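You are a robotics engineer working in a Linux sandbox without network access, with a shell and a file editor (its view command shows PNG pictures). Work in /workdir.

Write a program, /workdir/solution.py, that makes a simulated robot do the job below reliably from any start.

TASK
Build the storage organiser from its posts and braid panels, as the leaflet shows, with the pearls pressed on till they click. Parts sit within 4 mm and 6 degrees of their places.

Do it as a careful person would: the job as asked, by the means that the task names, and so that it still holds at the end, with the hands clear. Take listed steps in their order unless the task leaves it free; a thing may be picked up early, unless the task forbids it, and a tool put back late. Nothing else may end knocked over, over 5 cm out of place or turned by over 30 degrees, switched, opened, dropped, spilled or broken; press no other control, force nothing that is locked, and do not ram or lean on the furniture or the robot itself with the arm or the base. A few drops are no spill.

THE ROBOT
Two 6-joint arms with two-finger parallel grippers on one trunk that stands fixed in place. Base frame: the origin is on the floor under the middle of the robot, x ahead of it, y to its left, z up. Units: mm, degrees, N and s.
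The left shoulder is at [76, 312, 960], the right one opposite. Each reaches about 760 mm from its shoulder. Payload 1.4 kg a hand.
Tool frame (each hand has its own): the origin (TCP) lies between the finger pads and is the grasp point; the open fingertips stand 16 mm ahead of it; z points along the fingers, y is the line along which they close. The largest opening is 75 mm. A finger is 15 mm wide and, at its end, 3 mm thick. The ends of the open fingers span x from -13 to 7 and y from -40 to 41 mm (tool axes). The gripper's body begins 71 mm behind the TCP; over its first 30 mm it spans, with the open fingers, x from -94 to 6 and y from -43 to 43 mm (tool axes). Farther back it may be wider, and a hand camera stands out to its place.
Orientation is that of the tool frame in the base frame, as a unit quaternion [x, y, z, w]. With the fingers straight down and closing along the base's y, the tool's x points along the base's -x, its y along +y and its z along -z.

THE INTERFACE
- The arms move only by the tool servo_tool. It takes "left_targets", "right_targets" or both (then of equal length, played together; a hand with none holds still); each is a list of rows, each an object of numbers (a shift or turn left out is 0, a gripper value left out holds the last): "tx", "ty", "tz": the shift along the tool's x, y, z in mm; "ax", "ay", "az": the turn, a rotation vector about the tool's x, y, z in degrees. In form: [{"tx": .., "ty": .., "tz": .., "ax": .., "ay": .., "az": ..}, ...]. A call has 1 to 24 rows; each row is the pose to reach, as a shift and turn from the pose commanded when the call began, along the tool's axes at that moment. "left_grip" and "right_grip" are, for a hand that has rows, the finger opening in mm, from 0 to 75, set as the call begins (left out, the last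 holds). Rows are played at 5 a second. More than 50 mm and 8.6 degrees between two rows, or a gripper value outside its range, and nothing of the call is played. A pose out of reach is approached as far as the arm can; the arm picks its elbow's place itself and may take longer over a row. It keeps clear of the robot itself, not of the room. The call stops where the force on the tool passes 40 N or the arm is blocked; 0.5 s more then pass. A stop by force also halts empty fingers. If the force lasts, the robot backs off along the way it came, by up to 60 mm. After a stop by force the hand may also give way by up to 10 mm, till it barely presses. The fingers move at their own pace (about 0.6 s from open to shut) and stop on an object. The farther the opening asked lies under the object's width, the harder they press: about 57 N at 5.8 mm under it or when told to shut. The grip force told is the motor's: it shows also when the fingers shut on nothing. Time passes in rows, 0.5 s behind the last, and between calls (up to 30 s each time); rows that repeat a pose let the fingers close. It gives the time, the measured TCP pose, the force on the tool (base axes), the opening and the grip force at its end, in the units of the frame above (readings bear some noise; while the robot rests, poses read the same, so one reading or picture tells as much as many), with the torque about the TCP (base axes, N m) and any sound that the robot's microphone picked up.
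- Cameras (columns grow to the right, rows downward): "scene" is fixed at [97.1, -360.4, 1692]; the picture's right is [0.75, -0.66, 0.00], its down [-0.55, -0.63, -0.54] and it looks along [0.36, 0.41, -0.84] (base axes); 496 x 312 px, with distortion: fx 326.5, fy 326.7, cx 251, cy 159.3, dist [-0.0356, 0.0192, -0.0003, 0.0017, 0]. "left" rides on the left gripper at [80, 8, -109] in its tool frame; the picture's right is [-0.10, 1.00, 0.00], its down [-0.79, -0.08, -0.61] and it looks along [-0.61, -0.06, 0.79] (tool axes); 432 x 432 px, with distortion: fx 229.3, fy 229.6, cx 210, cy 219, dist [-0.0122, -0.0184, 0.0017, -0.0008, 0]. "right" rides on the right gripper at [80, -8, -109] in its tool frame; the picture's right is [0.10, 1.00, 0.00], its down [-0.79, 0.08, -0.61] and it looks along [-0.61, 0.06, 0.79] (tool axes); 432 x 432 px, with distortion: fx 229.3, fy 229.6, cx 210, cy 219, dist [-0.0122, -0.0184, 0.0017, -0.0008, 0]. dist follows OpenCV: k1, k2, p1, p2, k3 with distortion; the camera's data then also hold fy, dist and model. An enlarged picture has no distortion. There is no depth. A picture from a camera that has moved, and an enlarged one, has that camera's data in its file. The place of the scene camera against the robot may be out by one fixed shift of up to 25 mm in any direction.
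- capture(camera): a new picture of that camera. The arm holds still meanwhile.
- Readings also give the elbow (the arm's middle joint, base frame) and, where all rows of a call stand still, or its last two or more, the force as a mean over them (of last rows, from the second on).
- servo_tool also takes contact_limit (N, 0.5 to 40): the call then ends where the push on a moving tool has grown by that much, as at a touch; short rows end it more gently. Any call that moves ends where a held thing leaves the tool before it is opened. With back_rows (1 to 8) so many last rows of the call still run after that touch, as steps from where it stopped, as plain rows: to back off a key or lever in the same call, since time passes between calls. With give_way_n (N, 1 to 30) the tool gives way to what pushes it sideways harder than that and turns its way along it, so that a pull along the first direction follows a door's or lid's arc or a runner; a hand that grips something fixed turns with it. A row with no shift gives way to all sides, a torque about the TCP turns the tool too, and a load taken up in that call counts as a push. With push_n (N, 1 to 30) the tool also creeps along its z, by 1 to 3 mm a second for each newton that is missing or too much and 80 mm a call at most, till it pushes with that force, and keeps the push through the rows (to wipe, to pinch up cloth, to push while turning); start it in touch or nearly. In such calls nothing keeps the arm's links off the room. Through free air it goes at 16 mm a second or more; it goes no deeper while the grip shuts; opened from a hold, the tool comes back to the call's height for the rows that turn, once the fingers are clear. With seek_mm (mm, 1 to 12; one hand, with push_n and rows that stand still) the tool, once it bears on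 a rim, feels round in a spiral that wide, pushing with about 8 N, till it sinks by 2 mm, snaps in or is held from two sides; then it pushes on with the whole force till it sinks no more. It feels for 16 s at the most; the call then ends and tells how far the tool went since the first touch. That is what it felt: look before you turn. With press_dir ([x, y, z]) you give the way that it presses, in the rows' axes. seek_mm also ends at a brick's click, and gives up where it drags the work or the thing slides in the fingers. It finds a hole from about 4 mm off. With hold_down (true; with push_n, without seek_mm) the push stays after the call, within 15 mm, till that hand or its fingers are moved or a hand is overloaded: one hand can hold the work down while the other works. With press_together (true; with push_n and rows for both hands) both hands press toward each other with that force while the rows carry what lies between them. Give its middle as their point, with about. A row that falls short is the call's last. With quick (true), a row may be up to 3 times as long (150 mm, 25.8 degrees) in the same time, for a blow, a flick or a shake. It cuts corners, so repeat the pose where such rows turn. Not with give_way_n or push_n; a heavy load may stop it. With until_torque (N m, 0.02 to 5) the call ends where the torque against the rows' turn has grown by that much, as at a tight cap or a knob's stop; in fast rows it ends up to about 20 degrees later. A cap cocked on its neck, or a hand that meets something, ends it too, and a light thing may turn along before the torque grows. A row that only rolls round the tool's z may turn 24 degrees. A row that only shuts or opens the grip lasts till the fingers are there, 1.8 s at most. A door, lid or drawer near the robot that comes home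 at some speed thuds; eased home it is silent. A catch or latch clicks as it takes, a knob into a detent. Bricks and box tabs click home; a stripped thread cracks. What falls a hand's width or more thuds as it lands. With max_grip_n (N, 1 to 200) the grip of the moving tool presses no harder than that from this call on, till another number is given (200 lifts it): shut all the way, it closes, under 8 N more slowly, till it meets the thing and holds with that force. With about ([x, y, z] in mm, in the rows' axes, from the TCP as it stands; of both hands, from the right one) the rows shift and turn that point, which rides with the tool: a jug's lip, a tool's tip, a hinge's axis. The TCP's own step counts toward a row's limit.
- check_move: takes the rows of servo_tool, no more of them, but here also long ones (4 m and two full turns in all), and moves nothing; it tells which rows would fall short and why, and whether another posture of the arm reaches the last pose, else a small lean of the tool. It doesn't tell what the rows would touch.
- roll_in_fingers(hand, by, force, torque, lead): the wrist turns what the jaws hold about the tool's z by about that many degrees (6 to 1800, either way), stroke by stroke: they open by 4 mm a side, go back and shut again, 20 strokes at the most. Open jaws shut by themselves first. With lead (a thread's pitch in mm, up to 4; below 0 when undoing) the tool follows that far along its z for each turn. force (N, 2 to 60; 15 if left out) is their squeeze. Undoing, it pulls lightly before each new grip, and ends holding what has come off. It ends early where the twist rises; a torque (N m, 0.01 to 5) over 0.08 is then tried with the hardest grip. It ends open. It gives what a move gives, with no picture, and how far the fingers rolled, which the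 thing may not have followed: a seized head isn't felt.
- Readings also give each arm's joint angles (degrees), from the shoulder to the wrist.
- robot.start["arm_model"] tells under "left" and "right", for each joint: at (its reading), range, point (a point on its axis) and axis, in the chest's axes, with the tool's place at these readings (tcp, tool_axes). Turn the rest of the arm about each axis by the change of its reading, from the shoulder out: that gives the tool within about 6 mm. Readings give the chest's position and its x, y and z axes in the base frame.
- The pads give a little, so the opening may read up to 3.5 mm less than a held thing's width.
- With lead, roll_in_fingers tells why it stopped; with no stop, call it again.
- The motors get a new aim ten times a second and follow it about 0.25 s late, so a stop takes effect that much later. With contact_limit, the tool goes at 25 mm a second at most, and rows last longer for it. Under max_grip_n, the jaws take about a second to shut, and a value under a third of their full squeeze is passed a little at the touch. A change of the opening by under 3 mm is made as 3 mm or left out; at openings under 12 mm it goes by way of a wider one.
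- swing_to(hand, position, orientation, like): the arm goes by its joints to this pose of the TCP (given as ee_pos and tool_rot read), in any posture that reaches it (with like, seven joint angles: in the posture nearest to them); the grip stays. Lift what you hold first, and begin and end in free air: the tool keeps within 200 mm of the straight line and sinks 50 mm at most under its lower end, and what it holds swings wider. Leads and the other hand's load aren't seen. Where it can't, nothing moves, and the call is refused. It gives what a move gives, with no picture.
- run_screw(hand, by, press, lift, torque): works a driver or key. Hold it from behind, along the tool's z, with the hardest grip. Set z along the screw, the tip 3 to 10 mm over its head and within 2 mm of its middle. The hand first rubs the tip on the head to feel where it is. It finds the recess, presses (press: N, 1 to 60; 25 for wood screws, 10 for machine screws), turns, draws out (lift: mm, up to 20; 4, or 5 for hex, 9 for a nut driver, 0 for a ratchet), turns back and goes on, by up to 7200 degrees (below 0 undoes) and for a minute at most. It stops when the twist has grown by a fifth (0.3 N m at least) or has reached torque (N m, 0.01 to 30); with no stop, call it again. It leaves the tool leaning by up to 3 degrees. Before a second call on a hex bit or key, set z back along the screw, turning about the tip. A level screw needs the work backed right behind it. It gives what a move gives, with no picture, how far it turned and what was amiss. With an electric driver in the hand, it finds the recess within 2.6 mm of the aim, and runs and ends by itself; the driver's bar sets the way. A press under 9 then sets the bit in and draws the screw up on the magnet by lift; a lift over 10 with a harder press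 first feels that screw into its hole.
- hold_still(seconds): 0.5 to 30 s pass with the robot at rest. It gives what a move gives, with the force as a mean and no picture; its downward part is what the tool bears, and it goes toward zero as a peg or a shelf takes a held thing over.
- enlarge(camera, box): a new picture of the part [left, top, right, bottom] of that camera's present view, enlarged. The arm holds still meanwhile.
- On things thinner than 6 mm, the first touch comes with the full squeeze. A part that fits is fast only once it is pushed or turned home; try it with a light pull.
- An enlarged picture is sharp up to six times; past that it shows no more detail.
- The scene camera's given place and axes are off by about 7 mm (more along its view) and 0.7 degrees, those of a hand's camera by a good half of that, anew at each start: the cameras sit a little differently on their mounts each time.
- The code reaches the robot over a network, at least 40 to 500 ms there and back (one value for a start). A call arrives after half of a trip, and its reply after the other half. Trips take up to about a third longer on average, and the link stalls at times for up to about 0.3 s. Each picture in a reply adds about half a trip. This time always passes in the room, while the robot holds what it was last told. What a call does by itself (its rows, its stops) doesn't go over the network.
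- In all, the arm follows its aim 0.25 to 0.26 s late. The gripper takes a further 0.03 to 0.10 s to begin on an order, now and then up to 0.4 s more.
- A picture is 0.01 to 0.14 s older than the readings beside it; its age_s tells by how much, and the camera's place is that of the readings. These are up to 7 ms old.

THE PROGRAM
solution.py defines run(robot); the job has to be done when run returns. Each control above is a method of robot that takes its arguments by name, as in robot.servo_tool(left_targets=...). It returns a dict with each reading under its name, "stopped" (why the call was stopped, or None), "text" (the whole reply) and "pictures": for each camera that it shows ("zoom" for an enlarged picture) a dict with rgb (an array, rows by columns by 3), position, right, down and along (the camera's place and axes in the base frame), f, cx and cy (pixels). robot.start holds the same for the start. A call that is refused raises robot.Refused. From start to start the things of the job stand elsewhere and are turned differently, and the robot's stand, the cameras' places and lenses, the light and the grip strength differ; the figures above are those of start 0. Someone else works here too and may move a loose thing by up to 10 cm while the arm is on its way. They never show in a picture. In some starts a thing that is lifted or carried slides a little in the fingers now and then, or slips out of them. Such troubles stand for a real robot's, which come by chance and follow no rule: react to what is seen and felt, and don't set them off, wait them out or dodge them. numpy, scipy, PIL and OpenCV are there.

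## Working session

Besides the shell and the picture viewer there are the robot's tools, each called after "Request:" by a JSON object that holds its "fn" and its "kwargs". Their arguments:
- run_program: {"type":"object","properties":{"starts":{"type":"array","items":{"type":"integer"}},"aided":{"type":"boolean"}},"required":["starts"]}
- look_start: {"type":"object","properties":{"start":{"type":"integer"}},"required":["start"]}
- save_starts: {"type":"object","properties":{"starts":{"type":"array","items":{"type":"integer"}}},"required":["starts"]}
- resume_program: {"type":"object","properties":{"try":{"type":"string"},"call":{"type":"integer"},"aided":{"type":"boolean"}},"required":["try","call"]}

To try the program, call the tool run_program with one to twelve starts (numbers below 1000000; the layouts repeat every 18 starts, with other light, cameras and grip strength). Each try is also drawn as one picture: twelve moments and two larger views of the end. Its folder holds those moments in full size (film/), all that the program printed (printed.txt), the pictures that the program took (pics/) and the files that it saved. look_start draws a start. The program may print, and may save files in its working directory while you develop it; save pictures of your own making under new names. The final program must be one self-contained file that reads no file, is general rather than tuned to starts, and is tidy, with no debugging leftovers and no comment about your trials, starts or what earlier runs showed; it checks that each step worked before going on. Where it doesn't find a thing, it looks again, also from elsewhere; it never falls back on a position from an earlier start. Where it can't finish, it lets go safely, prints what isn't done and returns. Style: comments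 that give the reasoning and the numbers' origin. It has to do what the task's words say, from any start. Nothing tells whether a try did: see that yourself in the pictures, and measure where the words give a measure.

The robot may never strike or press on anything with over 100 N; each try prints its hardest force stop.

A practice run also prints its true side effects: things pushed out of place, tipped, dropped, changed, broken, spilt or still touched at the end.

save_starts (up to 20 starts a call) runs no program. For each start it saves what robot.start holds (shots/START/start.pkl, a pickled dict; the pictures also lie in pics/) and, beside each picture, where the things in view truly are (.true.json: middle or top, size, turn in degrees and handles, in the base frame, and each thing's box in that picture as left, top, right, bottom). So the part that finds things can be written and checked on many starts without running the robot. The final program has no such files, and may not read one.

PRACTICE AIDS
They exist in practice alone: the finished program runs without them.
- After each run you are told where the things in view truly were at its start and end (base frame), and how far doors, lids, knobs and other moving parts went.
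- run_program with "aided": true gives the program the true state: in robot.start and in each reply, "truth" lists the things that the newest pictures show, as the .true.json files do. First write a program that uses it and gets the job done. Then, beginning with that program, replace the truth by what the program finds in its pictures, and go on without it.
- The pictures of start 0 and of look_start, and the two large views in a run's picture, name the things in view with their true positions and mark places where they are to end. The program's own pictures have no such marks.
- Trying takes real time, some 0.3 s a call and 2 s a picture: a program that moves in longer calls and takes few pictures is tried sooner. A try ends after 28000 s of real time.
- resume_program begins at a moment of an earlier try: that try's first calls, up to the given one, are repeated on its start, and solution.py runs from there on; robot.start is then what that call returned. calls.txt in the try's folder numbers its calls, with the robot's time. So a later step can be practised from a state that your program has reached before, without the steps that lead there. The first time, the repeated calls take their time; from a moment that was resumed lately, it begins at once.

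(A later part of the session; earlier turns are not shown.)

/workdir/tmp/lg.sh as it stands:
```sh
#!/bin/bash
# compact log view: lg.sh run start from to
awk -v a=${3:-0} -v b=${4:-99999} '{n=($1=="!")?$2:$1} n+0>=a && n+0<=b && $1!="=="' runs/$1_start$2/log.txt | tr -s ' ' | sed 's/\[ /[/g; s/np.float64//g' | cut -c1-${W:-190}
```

View /workdir/tmp/m.png

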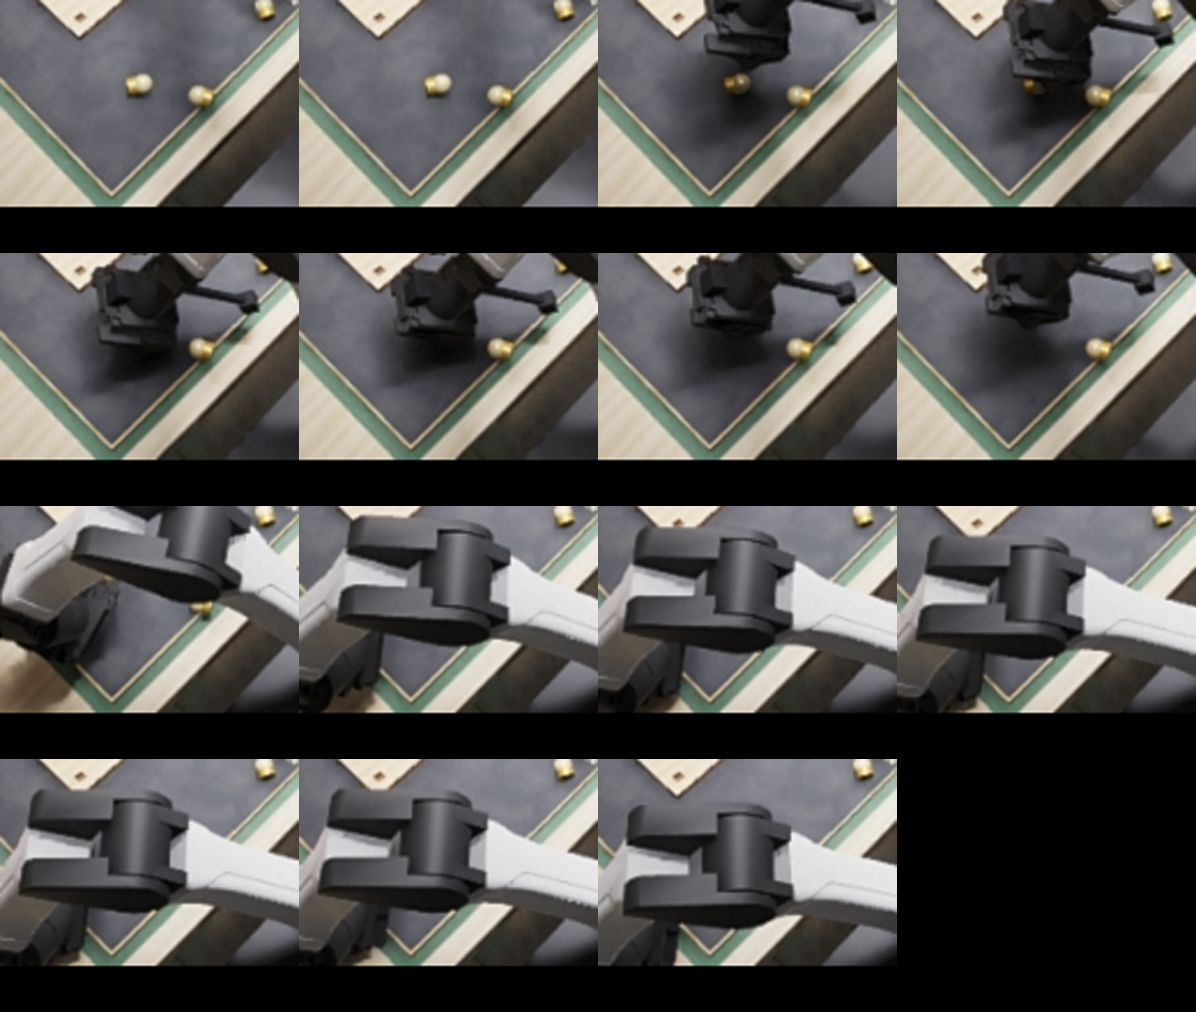

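```bash
cd /workdir; W=190 tmp/lg.sh 030 32 468 615 | grep -v "inspect" ; echo; W=190 tmp/lg.sh 030 31 258 290; echo; W=190 tmp/lg.sh 030 29 484 580 | grep -vE "inspect|press|over|down"; W=190 tmp/lg.sh 030 35 530 558; W=190 tmp/lg.sh 030 21 400 417;  W=190 tmp/lg.sh 030 24 306 324
```

```text
 475 refind 0.76 151 [3.5 -4.7 0.2 -0.2 0.7 -1.3]
 477 took divider 0.0 [-0.8 22.2 -23.5 -5.6 1.9 2.9]
 479 TROUBLE the fingers did not get the divider
 ! 480 hold_still ['stopped (right hand): the force on the tool passed its limit at 40 N (the readings are from after the stop); the commanded pose is now the measured one']
 493 found [] []
 493 PLAN divider [576. -387. 805.] 3 right insert_panel cost 16 tilt 4 skew 0 [0. 0.]
 496 refind 0.71 164 [7.5 2.5 -3.9 0. 3.9 0.9]
 ! 499 servo_tool ['stopped in row 4 (right hand): the force on the tool passed its limit at 44 N (the readings are from after the stop); the commanded pose is now the measured one']
 499 TROUBLE the right arm did not get there: stopped in row 4 (right hand): the force on the tool passed its limit at 44 N (the readings are from after the stop); the commanded pose is now 
 517 found [] []
 517 rethink 0 insert_panel
 538 panel [0.6 0. 0.6 0. ] [-1.9 -2.6] [-2.9 -3.2] [-1.5 -1.9]
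 538 panel failed [0.6 0. 0.6 0. ] [-1.9 -2.6]
 547 panel [-0.1 0.5 -0.1 0.4] [-1.9 -2.3] [-3.6 -4.1] [-1.7 -3.7]
 547 panel failed [-0.1 0.5 -0.1 0.4] [-1.9 -2.3]
 561 panel [-0.4 -0.3 -0.4 -0.2] [-1.6 -2.4] [-2.6 -3.3] [-1.6 -2.2]
 561 panel failed [-0.4 -0.3 -0.4 -0.2] [-1.6 -2.4]
 571 panel [-0.4 -0.3 -0.4 -0.2] [-1.8 -2.5] [-2.6 -3. ] [-1.6 -2.5]
 571 panel failed [-0.4 -0.3 -0.4 -0.2] [-1.8 -2.5]
 581 panel [0.1 0.2 0.1 0.1] [-2.1 -2.9] [-3.1 -3.5] [-1.6 -2.8]
 581 panel failed [0.1 0.2 0.1 0.1] [-2.1 -2.9]
 591 panel [-0.1 -0.3 -0.1 -0.4] [-2.2 -3. ] [-3.3 -4.1] [-1.4 -3.1]
 591 panel failed [-0.1 -0.3 -0.1 -0.4] [-2.2 -3. ]
 592 TROUBLE the divider does not go into its grooves
 607 find base 0.52 2150 [2.4 -0.4 -0. -0.1 -0. 0.8]
 607 find base 0.21 957 [1.2 -0.7 -0.1 -0.1 -0. -32.2]
 607 found [] []
 607 rethink 35 insert_panel

 263 post [-36.8 -0.3] [0.6 0.9 -3.5] [3.1 1.2 2.6] 1.6 side [1.7 -1. 3.9] down [1.7 -0.8 4. ] 2.3 up [0.8 -2.4 7.3] home [1.7 -0.4 9.2] 22.6
 ! 268 servo_tool ['left hand out of reach, approached as far as the arm can: row 3 (row 3: the arm would meet the other arm; short by 4.0 mm and 4.0 degrees)']
 268 TROUBLE the left arm did not get there: out of reach
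 286 find base 0.79 1951 [0.2 2. -0. 0. -0. -0. ]
 286 found [] []
 286 rethink 0 insert_post

 485 panel [0.2 0.3 0.2 0.8] [-2.2 -2.6] [-9.1 -9.3] [-10.4 -10.6]
 486 panel home [-67.4 -67.9] [-0.6 -0.9 1.4]
 492 refind 0.5 47 [10.5 10.8 -4.1 0.1 -0. -7.9]
 493 refind 0.54 52 [10. 10. -4. 0.1 -0.2 -10.2]
 493 TROUBLE the pearl is not where it was
 511 gone pearl [635. 460.5 756.4]
 511 found [('pearl', [632.0, 462.0, 760.0], 1)] []
 513 refind 0.54 51 [8.9 1.1 -4. -0.2 0.3 13.8]
 514 refind 0.57 51 [8.2 1.2 -3.6 0.2 -0. -1. ]
 514 TROUBLE the pearl is not where it was
 528 gone pearl [632.4 462.1 760. ]
 528 found [] ['pearl']
 540 found [] ['pearl']
 552 found [('pearl', [628.0, 460.0, 765.0], 2)] []
 554 refind 0.33 28 [1.6 2.3 -2.3 0.8 -0.4 -14.6]
 555 refind 0.35 30 [1.4 2.2 -2.2 0.9 -0.5 -18. ]
 555 TROUBLE the pearl is not where it was
 569 found [] []
 571 refind 0.52 46 [-0.7 3.4 -1.2 -4.6 3. 58.9]
 572 refind 0.63 59 [5.9 -0.6 -3.4 -3.3 2.2 41. ]
 575 took pearl 21.7 [3. 4. -1. -0.3 0.3 0.1]
 530 PLAN pearl [397. 219. 759.] 88 left set_down cost 41 tilt 29 skew 15 [414. 438.]
 537 refind 0.0 0 [0. 0. 0. 0. 0. 0.]
 538 refind 0.0 0 [0. 0. 0. 0. 0. 0.]
 538 TROUBLE the pearl is not where it was
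 553 found [] []
 553 PLAN pearl [459. 239. 760.] 87 left set_down cost 70 tilt 25 skew 15 [414. 438.]
 555 refind 1.0 97 [-2.3 -0.6 0.8 -0.7 0.3 0. ]
 408 inspect 0.86 1248 0.62 205 [0.7 2. 0.6 0.4 -0.1 -0.2] [-1.4 2.6 -4.4 12.2 1.7 0.6]
 417 inspect 0.86 967 0.75 228 [1.4 -1.2 -1. -0. -0.2 0.2] [-0.6 2.2 -0.1 0. 0.6 -0.9]
 306 PLAN red panel [437. -284. 780.] 2 right insert_panel cost 8 tilt 32 skew 0 [50. 50.]
 310 refind 0.76 179 [-2.2 -1.2 -0.8 -0.5 1.8 -0.5]
 313 took red panel 5.4 [-0. -1.1 1.8 0.1 0. -0.4]
 324 inspect 0.92 956 0.82 258 [-0.5 0.9 -1.1 0.2 0.2 -0.1] [-2.2 -4.2 -1.3 -4.8 2.5 -0.1]
```

```bash
cd /workdir; wc -l src/*.py; cat ed.py; cat exp/main.py
```

```text
   135 src/a_geom.py
   185 src/b_parts.py
   295 src/c_vision.py
   201 src/d_kin.py
   156 src/e_arm.py
   183 src/f_plan.py
   305 src/g_find.py
   873 src/h_job.py
  2333 total
def sub(path,old,new,count=1):
    path='/workdir/'+path; s=open(path).read(); assert old in s,(path,old[:70]); open(path,'w').write(s.replace(old,new,count))
def between(path,a,b,new):
    path='/workdir/'+path; s=open(path).read(); i=s.index(a); j=s.index(b,i+1) if b else len(s); open(path,'w').write(s[:i]+new+s[j:])
A,B,C,D,E,F,G,J=['src/'+n+'.py' for n in 'a_geom b_parts c_vision d_kin e_arm f_plan g_find h_job'.split()]
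RESUME=None
LIMIT=950; MOST_SETBACKS=6
def run(robot):
    job=restore(Counted(robot),RESUME) if RESUME else Job(Counted(robot))
    step=Job.step
    def logged(self):
        if not any(a.held for a in self.arms):
            save(self)
            if COUNT[0]>LIMIT: raise Stuck('limit')
        step(self)
    Job.step=logged
    try: job.build(); save(job); print('done; setbacks',job.setbacks,COUNT[0],round(time.process_time()))
    except Stuck as e: print('STUCK',e,COUNT[0],job.setbacks,len(job.built())); P('STUCK',e)
    if COUNT[0]<=LIMIT: job.withdraw()
    import resource
    P('END',[pl.kind for pl in job.places if not pl.part],resource.getrusage(0).ru_maxrss>>10,'MB')
```

```bash
cd /workdir; cat src/a_geom.py src/b_parts.py src/d_kin.py
```

```text
import copy
import functools
import itertools

import cv2
import numpy as np
from scipy.spatial import ConvexHull, cKDTree
from scipy.spatial.distance import cdist
from scipy.spatial.transform import Rotation

# ---------------------------------------------------------------- geometry
# A pose is a 4 x 4 matrix. Lengths are mm, angles degrees.

EX, EY, EZ = np.eye(3)


def turn(vector):
    return cv2.Rodrigues(np.radians(np.asarray(vector, float)))[0]


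def turn_of(matrix):
    return np.degrees(cv2.Rodrigues(np.ascontiguousarray(matrix))[0][:, 0])


def pose(shift=(0, 0, 0), rot=None):
    out = np.eye(4)
    out[:3, 3] = shift
    if rot is not None:
        out[:3, :3] = rot
    return out


def pose6(six):
    return pose(six[:3], turn(six[3:6]))


def six_of(frame):
    return np.r_[frame[:3, 3], turn_of(frame[:3, :3])]


def flat(x, y, z, yaw):
    return pose((x, y, z), turn((0, 0, yaw)))


def inv(frame):
    return pose(-frame[:3, :3].T @ frame[:3, 3], frame[:3, :3].T)


def apply(frame, points):
    return np.asarray(points, float) @ frame[:3, :3].T + frame[:3, 3]


def shifted(frame, shift):
    return pose(frame[:3, 3] + shift, frame[:3, :3])


def yaw_of(frame):
    return np.degrees(np.arctan2(frame[1, 0], frame[0, 0]))


def lean_of(frame):
    return np.degrees(np.arccos(np.clip(frame[2, 2], -1, 1)))


def wrap(angle, period=360.0):
    return (angle + period / 2) % period - period / 2


def unit(vector):
    return vector / np.maximum(np.linalg.norm(vector, axis=-1, keepdims=True), 1e-9)


def tool_axes(yaw, tilt, side=0.0):
    """Fingers down, leaned by tilt away from the camera and by side along the closing line."""
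    return turn((0, 0, yaw)) @ turn((0, -tilt, 0)) @ turn((side, 0, 0)) @ np.diag([-1.0, 1, -1])


class Solid:
    """A convex body, kept as its corners and its faces (normal . point <= offset)."""

    def __init__(self, corners, faces=None):
        self.corners = np.asarray(corners, float)
        if faces is None:
            faces = np.unique(np.round(ConvexHull(self.corners).equations, 5), axis=0)
        self.faces = faces

    def at(self, frame):
        return Solid(apply(frame, self.corners), self.faces @ inv(frame))

    def hides(self, eye, points, grow=-0.15):
        """Whether the sight line from eye to each point passes through the body."""
        start = self.faces[:, :3] @ eye + self.faces[:, 3] - grow
        rate = (points - eye) @ self.faces[:, :3].T
        rate[np.abs(rate) < 1e-9] = 1e-9
        cross = -start / rate
        enter = np.where(rate < 0, cross, 0).max(1)
        leave = np.where(rate > 0, cross, 1).min(1)
        return enter < leave

    def distance(self, points):
        """A lower bound of each point's distance, negative inside."""
        return (points @ self.faces[:, :3].T + self.faces[:, 3]).max(-1)


def box(x0, x1, y0, y1, z0, z1):
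    faces = np.c_[np.r_[-np.eye(3), np.eye(3)], [min(x0, x1), min(y0, y1), min(z0, z1),
                                                 -max(x0, x1), -max(y0, y1), -max(z0, z1)]]
    return Solid(list(itertools.product((x0, x1), (y0, y1), (z0, z1))), faces)


def lines(segments, step):
    """Samples along straight edges: rows of point (3), direction (3) and polarity.

    Polarity +1 means that the picture is brighter on the left of the direction, as seen
    from the camera; 0 leaves it open.
    """
    rows = []
    for a, b, *sign in segments:
        a, b = np.array(a, float), np.array(b, float)
        length = np.linalg.norm(b - a)
        trim = min(0.22, 1.5 / length)
        for t in np.linspace(trim, 1 - trim, max(2, int(round(length / step)) + 1)):
            rows.append(np.r_[a + t * (b - a), (b - a) / length, sign[0] if sign else 0])
    return np.array(rows)


def ring(corners, sign=0):
    return [(a, b, sign) for a, b in zip(corners, list(corners[1:]) + [corners[0]])]


def square(x, y, z, half):
    return [(x - half, y - half, z), (x + half, y - half, z),
            (x + half, y + half, z), (x - half, y + half, z)]


# ---------------------------------------------------------------- the kit
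# Sizes were measured in enlarged pictures of the parts.

BOARD_Z = 749.0                  # top of the black work board; the table is 9 mm lower
TABLE_Z = 740.0
BASE_Z = 765.0                   # top of the base
PITCH = 100.0                    # between neighbouring holes of the base
HOLE = 6.3                       # half width of a hole
TENON, TENON_LENGTH = 5.8, 12.0  # half width and length of a post's foot
POST_HEIGHT = 66.0               # from its shoulder to its top
CORE, LUG, GROOVE = 6.0, 11.0, 3.9
STUD_RADIUS, STUD_HEIGHT = 2.95, 8.5
BALL_RADIUS, BALL_Z = 12.0, 18.3
COLLAR_RADIUS, COLLAR_HEIGHT = 11.1, 11.0
PANEL_HALF, PANEL_THICK, PANEL_HEIGHT, STILE = 43.0, 3.0, 62.0, 5.0
LEAF_Y, LEAF_HALF = 18.5, 6.2    # a leaf's middle from the panel's, and half its height
DIVIDER_HEIGHT = 108.0
CORNERS = [(1, 1), (-1, 1), (-1, -1), (1, -1)]


class Shape:
    """Convex solids for hiding and collisions, and the edges that a camera can see."""

    def __init__(self, solids, segments, step, curved=None):
        self.solids, self.curved, self.leaves = solids, curved, np.zeros((0, 3))
        self.straight = lines(segments, step) if segments else np.zeros((0, 7))
        corners = np.vstack([solid.corners for solid in solids] or [np.zeros((1, 3))])
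        self.centre, self.half = (corners.max(0) + corners.min(0)) / 2, np.ptp(corners, axis=0) / 2
        self.height = 2 * self.half[2]
        self.bounds = box(*np.c_[corners.min(0), corners.max(0)].ravel())

    def skin(self):
        """Points all over the bounding box, about 11 mm apart."""
        cells = np.stack(np.meshgrid(*[np.linspace(-1, 1, int(h / 5.5) + 2) for h in self.half]), -1)
        return self.centre + self.half * cells[np.abs(cells).max(-1) == 1]

    def edges(self, eye):
        rows = self.straight
        for solid in self.solids:
            rows = rows[~solid.hides(eye, rows[:, :3], -0.35)]
        return np.r_[rows, self.curved(eye)] if self.curved else rows


def circle(centre, axis, radius, count):
    u = unit(np.cross(axis, EX if abs(axis[0]) < 0.9 else EY))
    v = np.cross(axis, u)
    angle = np.linspace(0, 2 * np.pi, count, endpoint=False)[:, None]
    out = np.cos(angle) * u + np.sin(angle) * v
    return np.c_[centre + radius * out, np.cross(axis, out), np.zeros(count)]


def flanks(eye, radius, z0, z1, count):
    """The two outlines of an upright cylinder."""
    spread = np.arccos(min(1.0, radius / max(np.hypot(*eye[:2]), 1e-6)))
    angles = np.arctan2(eye[1], eye[0]) + np.array([-spread, spread])
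    return np.array([(radius * np.cos(a), radius * np.sin(a), z, 0, 0, 1, 0)
                     for a in angles for z in np.linspace(z0, z1, count)])


def prism(radius, z0, z1):
    return Solid(np.r_[circle(z0 * EZ, EZ, radius, 12), circle(z1 * EZ, EZ, radius, 12)][:, :3])


def stud_edges(eye):
    rim = circle((POST_HEIGHT + STUD_HEIGHT) * EZ, EZ, STUD_RADIUS - 1.3, 12)
    foot = circle(POST_HEIGHT * EZ, EZ, STUD_RADIUS, 16)
    return np.r_[flanks(eye, STUD_RADIUS, POST_HEIGHT + 1, POST_HEIGHT + 6, 5),
                 rim[rim[:, :2] @ eye[:2] < 0], foot[foot[:, :2] @ eye[:2] > 0]]


def post_shape(stud):
    """A square core with a lug at each corner; the origin is at the shoulder over the tenon."""
    top = POST_HEIGHT
    solids = [box(-CORE, CORE, -CORE, CORE, 0, top),
              box(-TENON, TENON, -TENON, TENON, -TENON_LENGTH, 0)]
    segments = ring(square(0, 0, -TENON_LENGTH, TENON))
    outer, inner = LUG - 0.2, GROOVE + 0.2    # the lugs' edges are slightly rounded
    for sx, sy in CORNERS:
        solids.append(box(sx * GROOVE, sx * LUG, sy * GROOVE, sy * LUG, 0, top))
        outline = [(sx * x, sy * y) for x, y in
                   [(CORE, inner), (outer, inner), (outer, outer), (inner, outer), (inner, CORE)]]
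        segments += [((x, y, 1), (x, y, top - 1)) for x, y in outline[1:4]]
        for z in (0.2, top - 0.2):
            segments += [((*a, z), (*b, z)) for a, b in zip(outline, outline[1:])] * 2
        segments += [((sx * TENON, sy * TENON, -TENON_LENGTH), (sx * TENON, sy * TENON, 0))] * 2
    for axis in (turn((0, 0, 90 * k)) for k in range(4)):
        segments.append((axis @ (CORE - 0.2, -GROOVE, top - 0.2), axis @ (CORE - 0.2, GROOVE, top - 0.2)))
    if stud:
        solids.append(prism(STUD_RADIUS, top, top + STUD_HEIGHT - 0.7))
    return Shape(solids, segments, 3.5, stud_edges if stud else None)


def pearl_edges(eye):
    """The ball's outline, the collar's flanks and rims, and the socket's mouth."""
    centre = BALL_Z * EZ
    reach = np.linalg.norm(eye - centre)
    toward = (eye - centre) / reach
    ball = circle(centre + toward * BALL_RADIUS ** 2 / reach, toward,
                  BALL_RADIUS * np.sqrt(1 - (BALL_RADIUS / reach) ** 2), 56)
    ball = ball[~COLLAR.hides(eye, ball[:, :3], 0.5) & (ball[:, 2] > COLLAR_HEIGHT + 1)]
    rows = [flanks(eye, COLLAR_RADIUS, 1.5, COLLAR_HEIGHT - 1.5, 7)]
    for z, facing in ((0.2, eye[2] < 0), (COLLAR_HEIGHT - 0.2, eye[2] > COLLAR_HEIGHT)):
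        rim = circle(z * EZ, EZ, COLLAR_RADIUS - 0.15, 40)
        rows.append(rim[facing | (((eye[:2] - rim[:, :2]) * rim[:, :2]).sum(1) > 0)])
    if eye[2] < -0.25 * reach:
        rows.append(circle(0 * EZ, EZ, 4.1, 16))
    rows = np.vstack(rows)
    sight = rows[:, :3] - eye
    along = np.clip((sight @ (centre - eye)) / (sight ** 2).sum(1), 0, 1)
    clear = np.linalg.norm(eye + along[:, None] * sight - centre, axis=1) > BALL_RADIUS + 0.2
    return np.r_[ball, rows[clear]]


def plate_shape(xs, ys, half_x, half_y, thick):
    """A drilled plate; the origin is the middle of its top, which is lighter than its holes."""
    holes = [edge for x in xs for y in ys for edge in ring(square(x, y, 0, HOLE), -1)]
    return Shape([box(-half_x, half_x, -half_y, half_y, -thick, 0)], holes, 2.0)


def block_shape(half_x, half_y, height):
    low, high = ([(half_x * sx, half_y * sy, z) for sx, sy in CORNERS] for z in (0, height))
    return Shape([box(-half_x, half_x, -half_y, half_y, 0, height)], ring(low) + ring(high) + list(zip(low, high)), 4.0)


def panel_shape():
    """Rope between two wooden stiles; the origin is the middle of the foot, x the face's normal.

    The rows of rope look alike, so it is the stiles' ends and the two leaves that tell the height.
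    """
    t, w, h = PANEL_THICK, PANEL_HALF, PANEL_HEIGHT
    segments = [((x, y - 2, z), (x, y + 2, z)) for x in (-t, t) for y in (-20, 20) for z in (0, h)]
    for outer, inner in ((w, w - STILE), (-w, STILE - w)):
        segments += [((x, y, 0), (x, y, h)) for x in (-t, t) for y in (outer, inner)]
        for z in (0, h):
            corners = np.array([(-t, inner, z), (-t, outer, z), (t, outer, z), (t, inner, z)])
            for a, b in zip(corners, corners[1:]):
                segments += [(a + share * (b - a), b - share * (b - a)) for share in (0, 0.1, 0.25)]
    leaves = []
    for face, y, up in itertools.product((-1, 1), (-LEAF_Y, LEAF_Y), (-1, 1)):
        z = h / 2 + up * LEAF_HALF
        segments += [((face * t, y - half, z), (face * t, y + half, z), face * up) for half in (4, 7)]
        leaves += [(face * t, y + along, h / 2 + up * above) for along, above in
                   [(-9, 1), (9, 1), (-5, 4), (5, 4), (0, 5), (0, 2)]]
    shape = Shape([box(-t, t, -w, w, 0, h)], segments, 4.0)
    shape.leaves = np.array(leaves)
    return shape


def divider_shape():
    """A board of a panel's size with a handle on top."""
    def slab(outline):
        return Solid([(x, y, z) for x in (-PANEL_THICK, PANEL_THICK) for y, z in outline])

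    def mirrored(half):
        return half + [(-y, z) for y, z in half[::-1]]

    foot = [(PANEL_HALF, 0), (PANEL_HALF, PANEL_HEIGHT), (35, 68)]
    handle = [(35, 96), (31.5, 104.5), (23, DIVIDER_HEIGHT)]
    slot = [(15, 78), (22, 81), (25, 88), (22, 95), (15, 98)]
    solids = [slab(mirrored(foot)), slab(mirrored([(35, 68), (35, 78)])), slab(mirrored([(34, 98)] + handle[1:]))]
    solids += [box(-PANEL_THICK, PANEL_THICK, sign * 25, sign * 35, 78, 98) for sign in (-1, 1)]
    segments = [edge for x in (-PANEL_THICK, PANEL_THICK) for outline in (foot + handle, slot)
                for edge in ring([(x, y, z) for y, z in mirrored(outline)])]
    segments += [((-PANEL_THICK, y, z), (PANEL_THICK, y, z)) for y, z in mirrored(foot[:2])]
    return Shape(solids, segments, 4.0)


COLLAR = prism(COLLAR_RADIUS, 0, COLLAR_HEIGHT)
PEARL = Shape([COLLAR, Solid(np.vstack([circle((BALL_Z + BALL_RADIUS * np.sin(a)) * EZ, EZ,
                                               BALL_RADIUS * np.cos(a), 8)[:, :3]
                                        for a in np.radians([-35, 0, 35, 70])]))],
              [], 0, pearl_edges)
LIGHT_POST, DARK_POST = post_shape(True), post_shape(False)
BASE = plate_shape((-PITCH / 2, PITCH / 2), (-PITCH, 0, PITCH), 70.5, 120.5, 16)
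BLOCK = plate_shape((-35, 35), (-60, 0, 60), 55, 80, 13)
STAND = block_shape(10, 51.5, 14.5)
BOARD = Shape([box(-160, 160, -440, 440, TABLE_Z - BOARD_Z, 0)],
              ring([(160 * sx, 440 * sy, 0) for sx, sy in CORNERS]), 12)
LEAFLET = Shape([box(0, 15, -210, 210, 0, 297)], ring([(0, -210, 0), (0, 210, 0), (0, 210, 297), (0, -210, 297)]), 12)
PANEL, DIVIDER = panel_shape(), divider_shape()
FLAT = (PANEL, DIVIDER)
SHAPES = {"light post": LIGHT_POST, "dark post": DARK_POST, "red panel": PANEL,
          "green panel": PANEL, "divider": DIVIDER, "pearl": PEARL}


# ---------------------------------------------------------------- the arms' geometry
# side is +1 for the left arm and -1 for the right. The six moving joints' axes, points and
# ranges are those of robot.start["arm_model"], turned to the posture REST.

REST = np.array([0.0, 0, 90, 0, 90, 0])
RANGE = np.array([[-148, 173], [-88, 118], [2, 175], [-88, 88], [2, 178], [-118, 118]], float)
JOINT_POINTS = np.array([(60, 0, 960), (80, 0, 960), (80, 0, 1224), (325, 0, 1284),
                         (399, 0, 1284), (399, 0, 1284)], float)
UPPER_ARM, FOREARM, ELBOW_BEND = 264.0, np.hypot(245, 60), np.arctan2(60, 245)
WRIST_LINK, TOOL_LENGTH, TOOL_OFFSET = 74.0, 166.3, 44.0
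WRIST = np.array([-TOOL_OFFSET, 0, -TOOL_LENGTH - WRIST_LINK])     # its first joint, in the tool's frame


def chain(side, joints):
    """The tool's pose, and each joint's axis and point."""
    frame, axes, points = np.eye(4), [], []
    for axis, point, angle in zip((-side * EZ, EY, EY, EY, side * EZ, -side * EX),
                                  JOINT_POINTS + 300 * side * EY, joints - REST):
        axes.append(frame[:3, :3] @ axis)
        points.append(apply(frame, point))
        rot = turn(axis * angle)
        frame = frame @ pose(point - rot @ point, rot)
    tool = pose((399 + TOOL_LENGTH, 300 * side, 1284 - TOOL_OFFSET), turn((0, 90, 0)))
    return frame @ tool, np.array(axes), np.array(points)


def joints_for(side, tool):
    """The elbow-up posture for a pose; out of reach, the elbow comes out straight."""
    rot = tool[:3, :3]
    wrist = tool[:3, 3] - TOOL_LENGTH * rot[:, 2] - TOOL_OFFSET * rot[:, 0] - (60, 300 * side, 960)
    swing = np.arctan2(wrist[1], wrist[0])
    local = turn((0, 0, -np.degrees(swing))) @ rot
    pitch = np.arctan2(-local[2, 2], local[0, 2])
    sway = np.arcsin(np.clip(local[1, 2], -1, 1))
    across = (turn((0, np.degrees(pitch), 0)) @ turn((0, 0, np.degrees(sway)))).T @ local[:, 0]
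    out = np.hypot(*wrist[:2]) - 20 - WRIST_LINK * np.cos(pitch)
    up = wrist[2] + WRIST_LINK * np.sin(pitch)
    cosine = (out ** 2 + up ** 2 - UPPER_ARM ** 2 - FOREARM ** 2) / (2 * UPPER_ARM * FOREARM)
    bend = np.arccos(np.clip(cosine, -1, 1))
    shoulder = np.arctan2(out, up) - np.arctan2(FOREARM * np.sin(bend), UPPER_ARM + FOREARM * np.cos(bend))
    elbow = bend + ELBOW_BEND
    return np.degrees([-side * swing, shoulder, elbow, pitch + np.pi / 2 - shoulder - elbow,
                       np.pi / 2 + side * sway, -side * np.arctan2(across[1], -across[2])])


def trunk_gap(joints):
    """How far the hand is ahead of the robot's trunk; check_move finds its front at x = 172 at most."""
    tool = chain(1, joints)[0]
    return (hand_points(75) @ tool[0, :3]).min() + tool[0, 3] - 176


def joint_room(joints):
    """Degrees left to the nearest limit; so count a nearly straight elbow, a locked wrist and the trunk."""
    room = np.minimum(joints - RANGE[:, 0], RANGE[:, 1] - joints)
    room = min(room.min(), 3 * room.min(), (joints[2] - 26) / 2, room[4] - 8)
    return min(room, trunk_gap(joints) / 2) if room > -4 else room


def camera_mount(side):
    """Where the hand's camera is meant to sit, in the tool's frame."""
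    axes = [[-0.0974 * side, -0.787, -0.6092], [0.9952, -0.077 * side, -0.0597 * side], [0, -0.6122, 0.7907]]
    return pose((80.1, 7.8 * side, -109.6), Rotation.from_matrix(axes).as_matrix())


def hand_shape(opening):
    """The fingers and the gripper's body as the hand's own camera sees them."""
    solids, segments = [box(-94, 8, -62, 62, -130, -64)], []
    for sign in (-1, 1):
        def at(x, y, z):
            return x, sign * (opening / 2 + y), z
        solids.append(Solid([at(x, y, z) for x, z, thick in
                             [(6.5, 15, 2), (-8, 15, 2), (-46, -42, 2), (8, -54, 22), (8, -72, 23), (-60, -72, 23)]
                             for y in (0, thick)]))
        segments += [(at(-11.7, 0, 10), at(-38.1, 0, -30), -sign), (at(7, 1.9, 11), at(7, 5.6, -10), sign),
                     (at(7, 7.1, -16), at(7.5, 19.9, -48), sign)] + [(at(5.8, 0.2, 14), at(5.8, 1.4, 14), sign)] * 2
    shape = Shape(solids, [], 0)
    shape.outline = Shape([], segments, 2.5)
    return shape


@functools.lru_cache(64)
def hand_points(opening):
    """Points on the fingers, the gripper's body, the wrist, and the camera with its rod."""
    finger = [(x, opening / 2 + y, z)
              for z, back, thick in [(16, -8, 2.5), (7, -14, 3), (-3, -20, 4.5), (-14, -27, 7),
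                                     (-26, -35, 11), (-38, -43, 16), (-50, -52, 21), (-66, -68, 23)]
              for x in np.linspace(back, 7, 2 - back // 12) for y in (0, thick)]
    body = [(x, y, -71) for x in np.linspace(-94, 6, 7) for y in np.linspace(-43, 43, 6)]
    wrist = [circle(np.array([-TOOL_OFFSET, 0, z]), EZ, 36, 10)[:, :3] for z in (-105, -135, -165, -195)]
    rod = [(x, 0, -120) for x in range(0, 80, 12)]
    camera = [(x, y, z) for x, z in [(72, -115), (80, -109), (88, -103), (94, -111), (100, -119)]
              for y in (-19, -9, 0, 9, 19)]
    return np.vstack([finger, np.array(finger) * (1, -1, 1), body, *wrist, rod, camera])


# The fingers, the body with the wrist, and the camera, as things for the other hand to keep clear of.
HAND_BOXES = [Shape([solid], [], 0) for solid in (box(-60, 8, -50, 50, -64, 16), box(-94, 8, -62, 62, -260, -64),
                                                  box(8, 100, -20, 20, -130, -100))]


def arms_gap(joints, other_joints, side):
    """About how far apart the two arms are; the robot stops them at some 35 mm of this measure."""
    def balls(side, joints):
        tool, _, points = chain(side, joints)
        links = np.vstack([np.linspace(a, b, 6) for a, b in zip(points[1:4], points[2:5])])
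        hand = apply(tool, hand_points(75)[::3])
        return np.r_[links, hand], np.r_[np.full(len(links), 45), np.zeros(len(hand))]
    (centres, radii), (other_centres, other_radii) = balls(side, joints), balls(-side, other_joints)
    return (cdist(centres, other_centres) - radii[:, None] - other_radii).min()


class ArmErrors:
    """What lies between an arm's readings and its true pose: six joint offsets, a shift and lean
    of its root, a small pose error of the hand and a sag of the three pitch joints."""

    SIGMA = np.array([1.2, 2.5, 3, 4, 1.5, 3, 12, 8, 6, 0.6, 0.6, 0.2, 1, 1, 1, 0.3, 0.3, 0.3, 0.8, 0.8, 0.8])

    def __init__(self, side, values):
        self.side, self.values = side, values
        root = pose((60, 300 * side, 960))
        self.root, self.hand = root @ pose6(values[6:12]) @ inv(root), pose6(values[12:18])

    def offsets(self, joints):
        links = np.sin(np.radians(np.cumsum(joints[1:4]))) * (UPPER_ARM, FOREARM, 120)
        levers = np.cumsum(links[::-1])[::-1] / 300
        return self.values[:6] + np.r_[0, self.values[18:] * levers, 0, 0]

    def true(self, joints):
        return self.root @ chain(self.side, joints + self.offsets(joints))[0] @ self.hand

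    def joints(self, tool):
        """The readings at which the tool truly stands at this pose."""
        joints = joints_for(self.side, inv(self.root) @ tool @ inv(self.hand))
        return joints - self.offsets(joints - self.values[:6])


class Calibration:
    """Learns both arms' errors, and each drilled plate's x, y and yaw, from pictures of the plates."""

    def __init__(self):
        self.errors = {side: ArmErrors(side, np.zeros(len(ArmErrors.SIGMA))) for side in (1, -1)}
        self.mount = {side: camera_mount(side) for side in (1, -1)}
        self.plates, self.sightings = {}, []

    def place(self, picture):
        """Gives a picture the best known pose of its camera."""
        picture.mount = self.mount[picture.side]
        picture.joints = joints_for(picture.side, picture.read @ inv(camera_mount(picture.side)))
        picture.hand.pose = self.errors[picture.side].true(picture.joints)
        return picture

    def add(self, picture, plate, information):
        """Notes where a picture shows a plate; information is the fit's, in the plate's axes."""
        self.plates.setdefault(plate.shape, np.array([*plate.pose[:2, 3], yaw_of(plate.pose)]))
        spread = np.linalg.inv(information + 1e-4 * np.eye(6)) + np.diag([0.5] * 3 + [0.1] * 3) ** 2
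        self.sightings.append((picture.side, picture.joints, inv(picture.camera) @ plate.pose, plate.shape,
                               np.linalg.cholesky(np.linalg.inv(spread)).T))

    def plate(self, shape):
        x, y, yaw = self.plates[shape]
        return flat(x, y, BOARD_Z + shape.height, yaw)

    def solve(self, passes=1):
        shapes, count = list(self.plates), len(ArmErrors.SIGMA)
        sigma = np.r_[ArmErrors.SIGMA, ArmErrors.SIGMA, np.full(3 * len(shapes), 1e4)]
        values = np.concatenate([self.errors[1].values, self.errors[-1].values, *self.plates.values()])
        for _ in range(passes):
            matrix, gradient = np.diag(sigma ** -2), values / sigma ** 2
            for side, joints, seen, shape, weight in self.sightings:
                used = np.r_[np.arange(count) + (count if side < 0 else 0),
                             2 * count + 3 * shapes.index(shape) + np.arange(3)]
                read = chain(side, joints)[0][:3, 3]

                def miss(part):
                    tool = ArmErrors(side, part[:count]).true(joints)
                    plate = flat(*part[count:-1], BOARD_Z + shape.height, part[-1])
                    # The readings are right to some millimetres, which pins the frame itself.
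                    return np.r_[weight @ six_of(inv(tool @ self.mount[side] @ seen) @ plate),
                                 (tool[:3, 3] - read) / 20]

                now = miss(values[used])
                slope = np.array([miss(values[used] + 0.02 * d) - now for d in np.eye(len(used))]).T / 0.02
                trust = 1 / max(1.0, np.linalg.norm(now) / 5)
                matrix[np.ix_(used, used)] += trust * slope.T @ slope
                gradient[used] += trust * slope.T @ now
            values = values - np.linalg.solve(matrix, gradient)
        self.errors = {1: ArmErrors(1, values[:count]), -1: ArmErrors(-1, values[count:2 * count])}
        self.plates = dict(zip(shapes, values[2 * count:].reshape(-1, 3)))

    def find_mount(self, pictures):
        """The fingers alone stay put in the median of a camera's pictures, and show where it sits."""
        median = copy.copy(pictures[0])
        median.rgb = np.float32(np.median([p.rgb for p in pictures], 0))
        median.hand, median.mount = Body(Shape([], [], 0), np.eye(4)), camera_mount(median.side)
        fingers, axes = Body(pictures[0].hand.shape.outline, np.eye(4)), median.mount[:3, :3].T
        search([median], fingers, [pose(axes[2] * depth) for depth in (-6, 0, 6)], grid(9, 1, *axes[:2]), 1)
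        fit = Fit([median]).tie(fingers, [3, 3, 3, 0.25, 0.25, 0.25], np.eye(4), axes=median.mount).solve()
        self.mount[median.side] = inv(fingers.pose) @ median.mount
        return fit.support[fingers][0]
```

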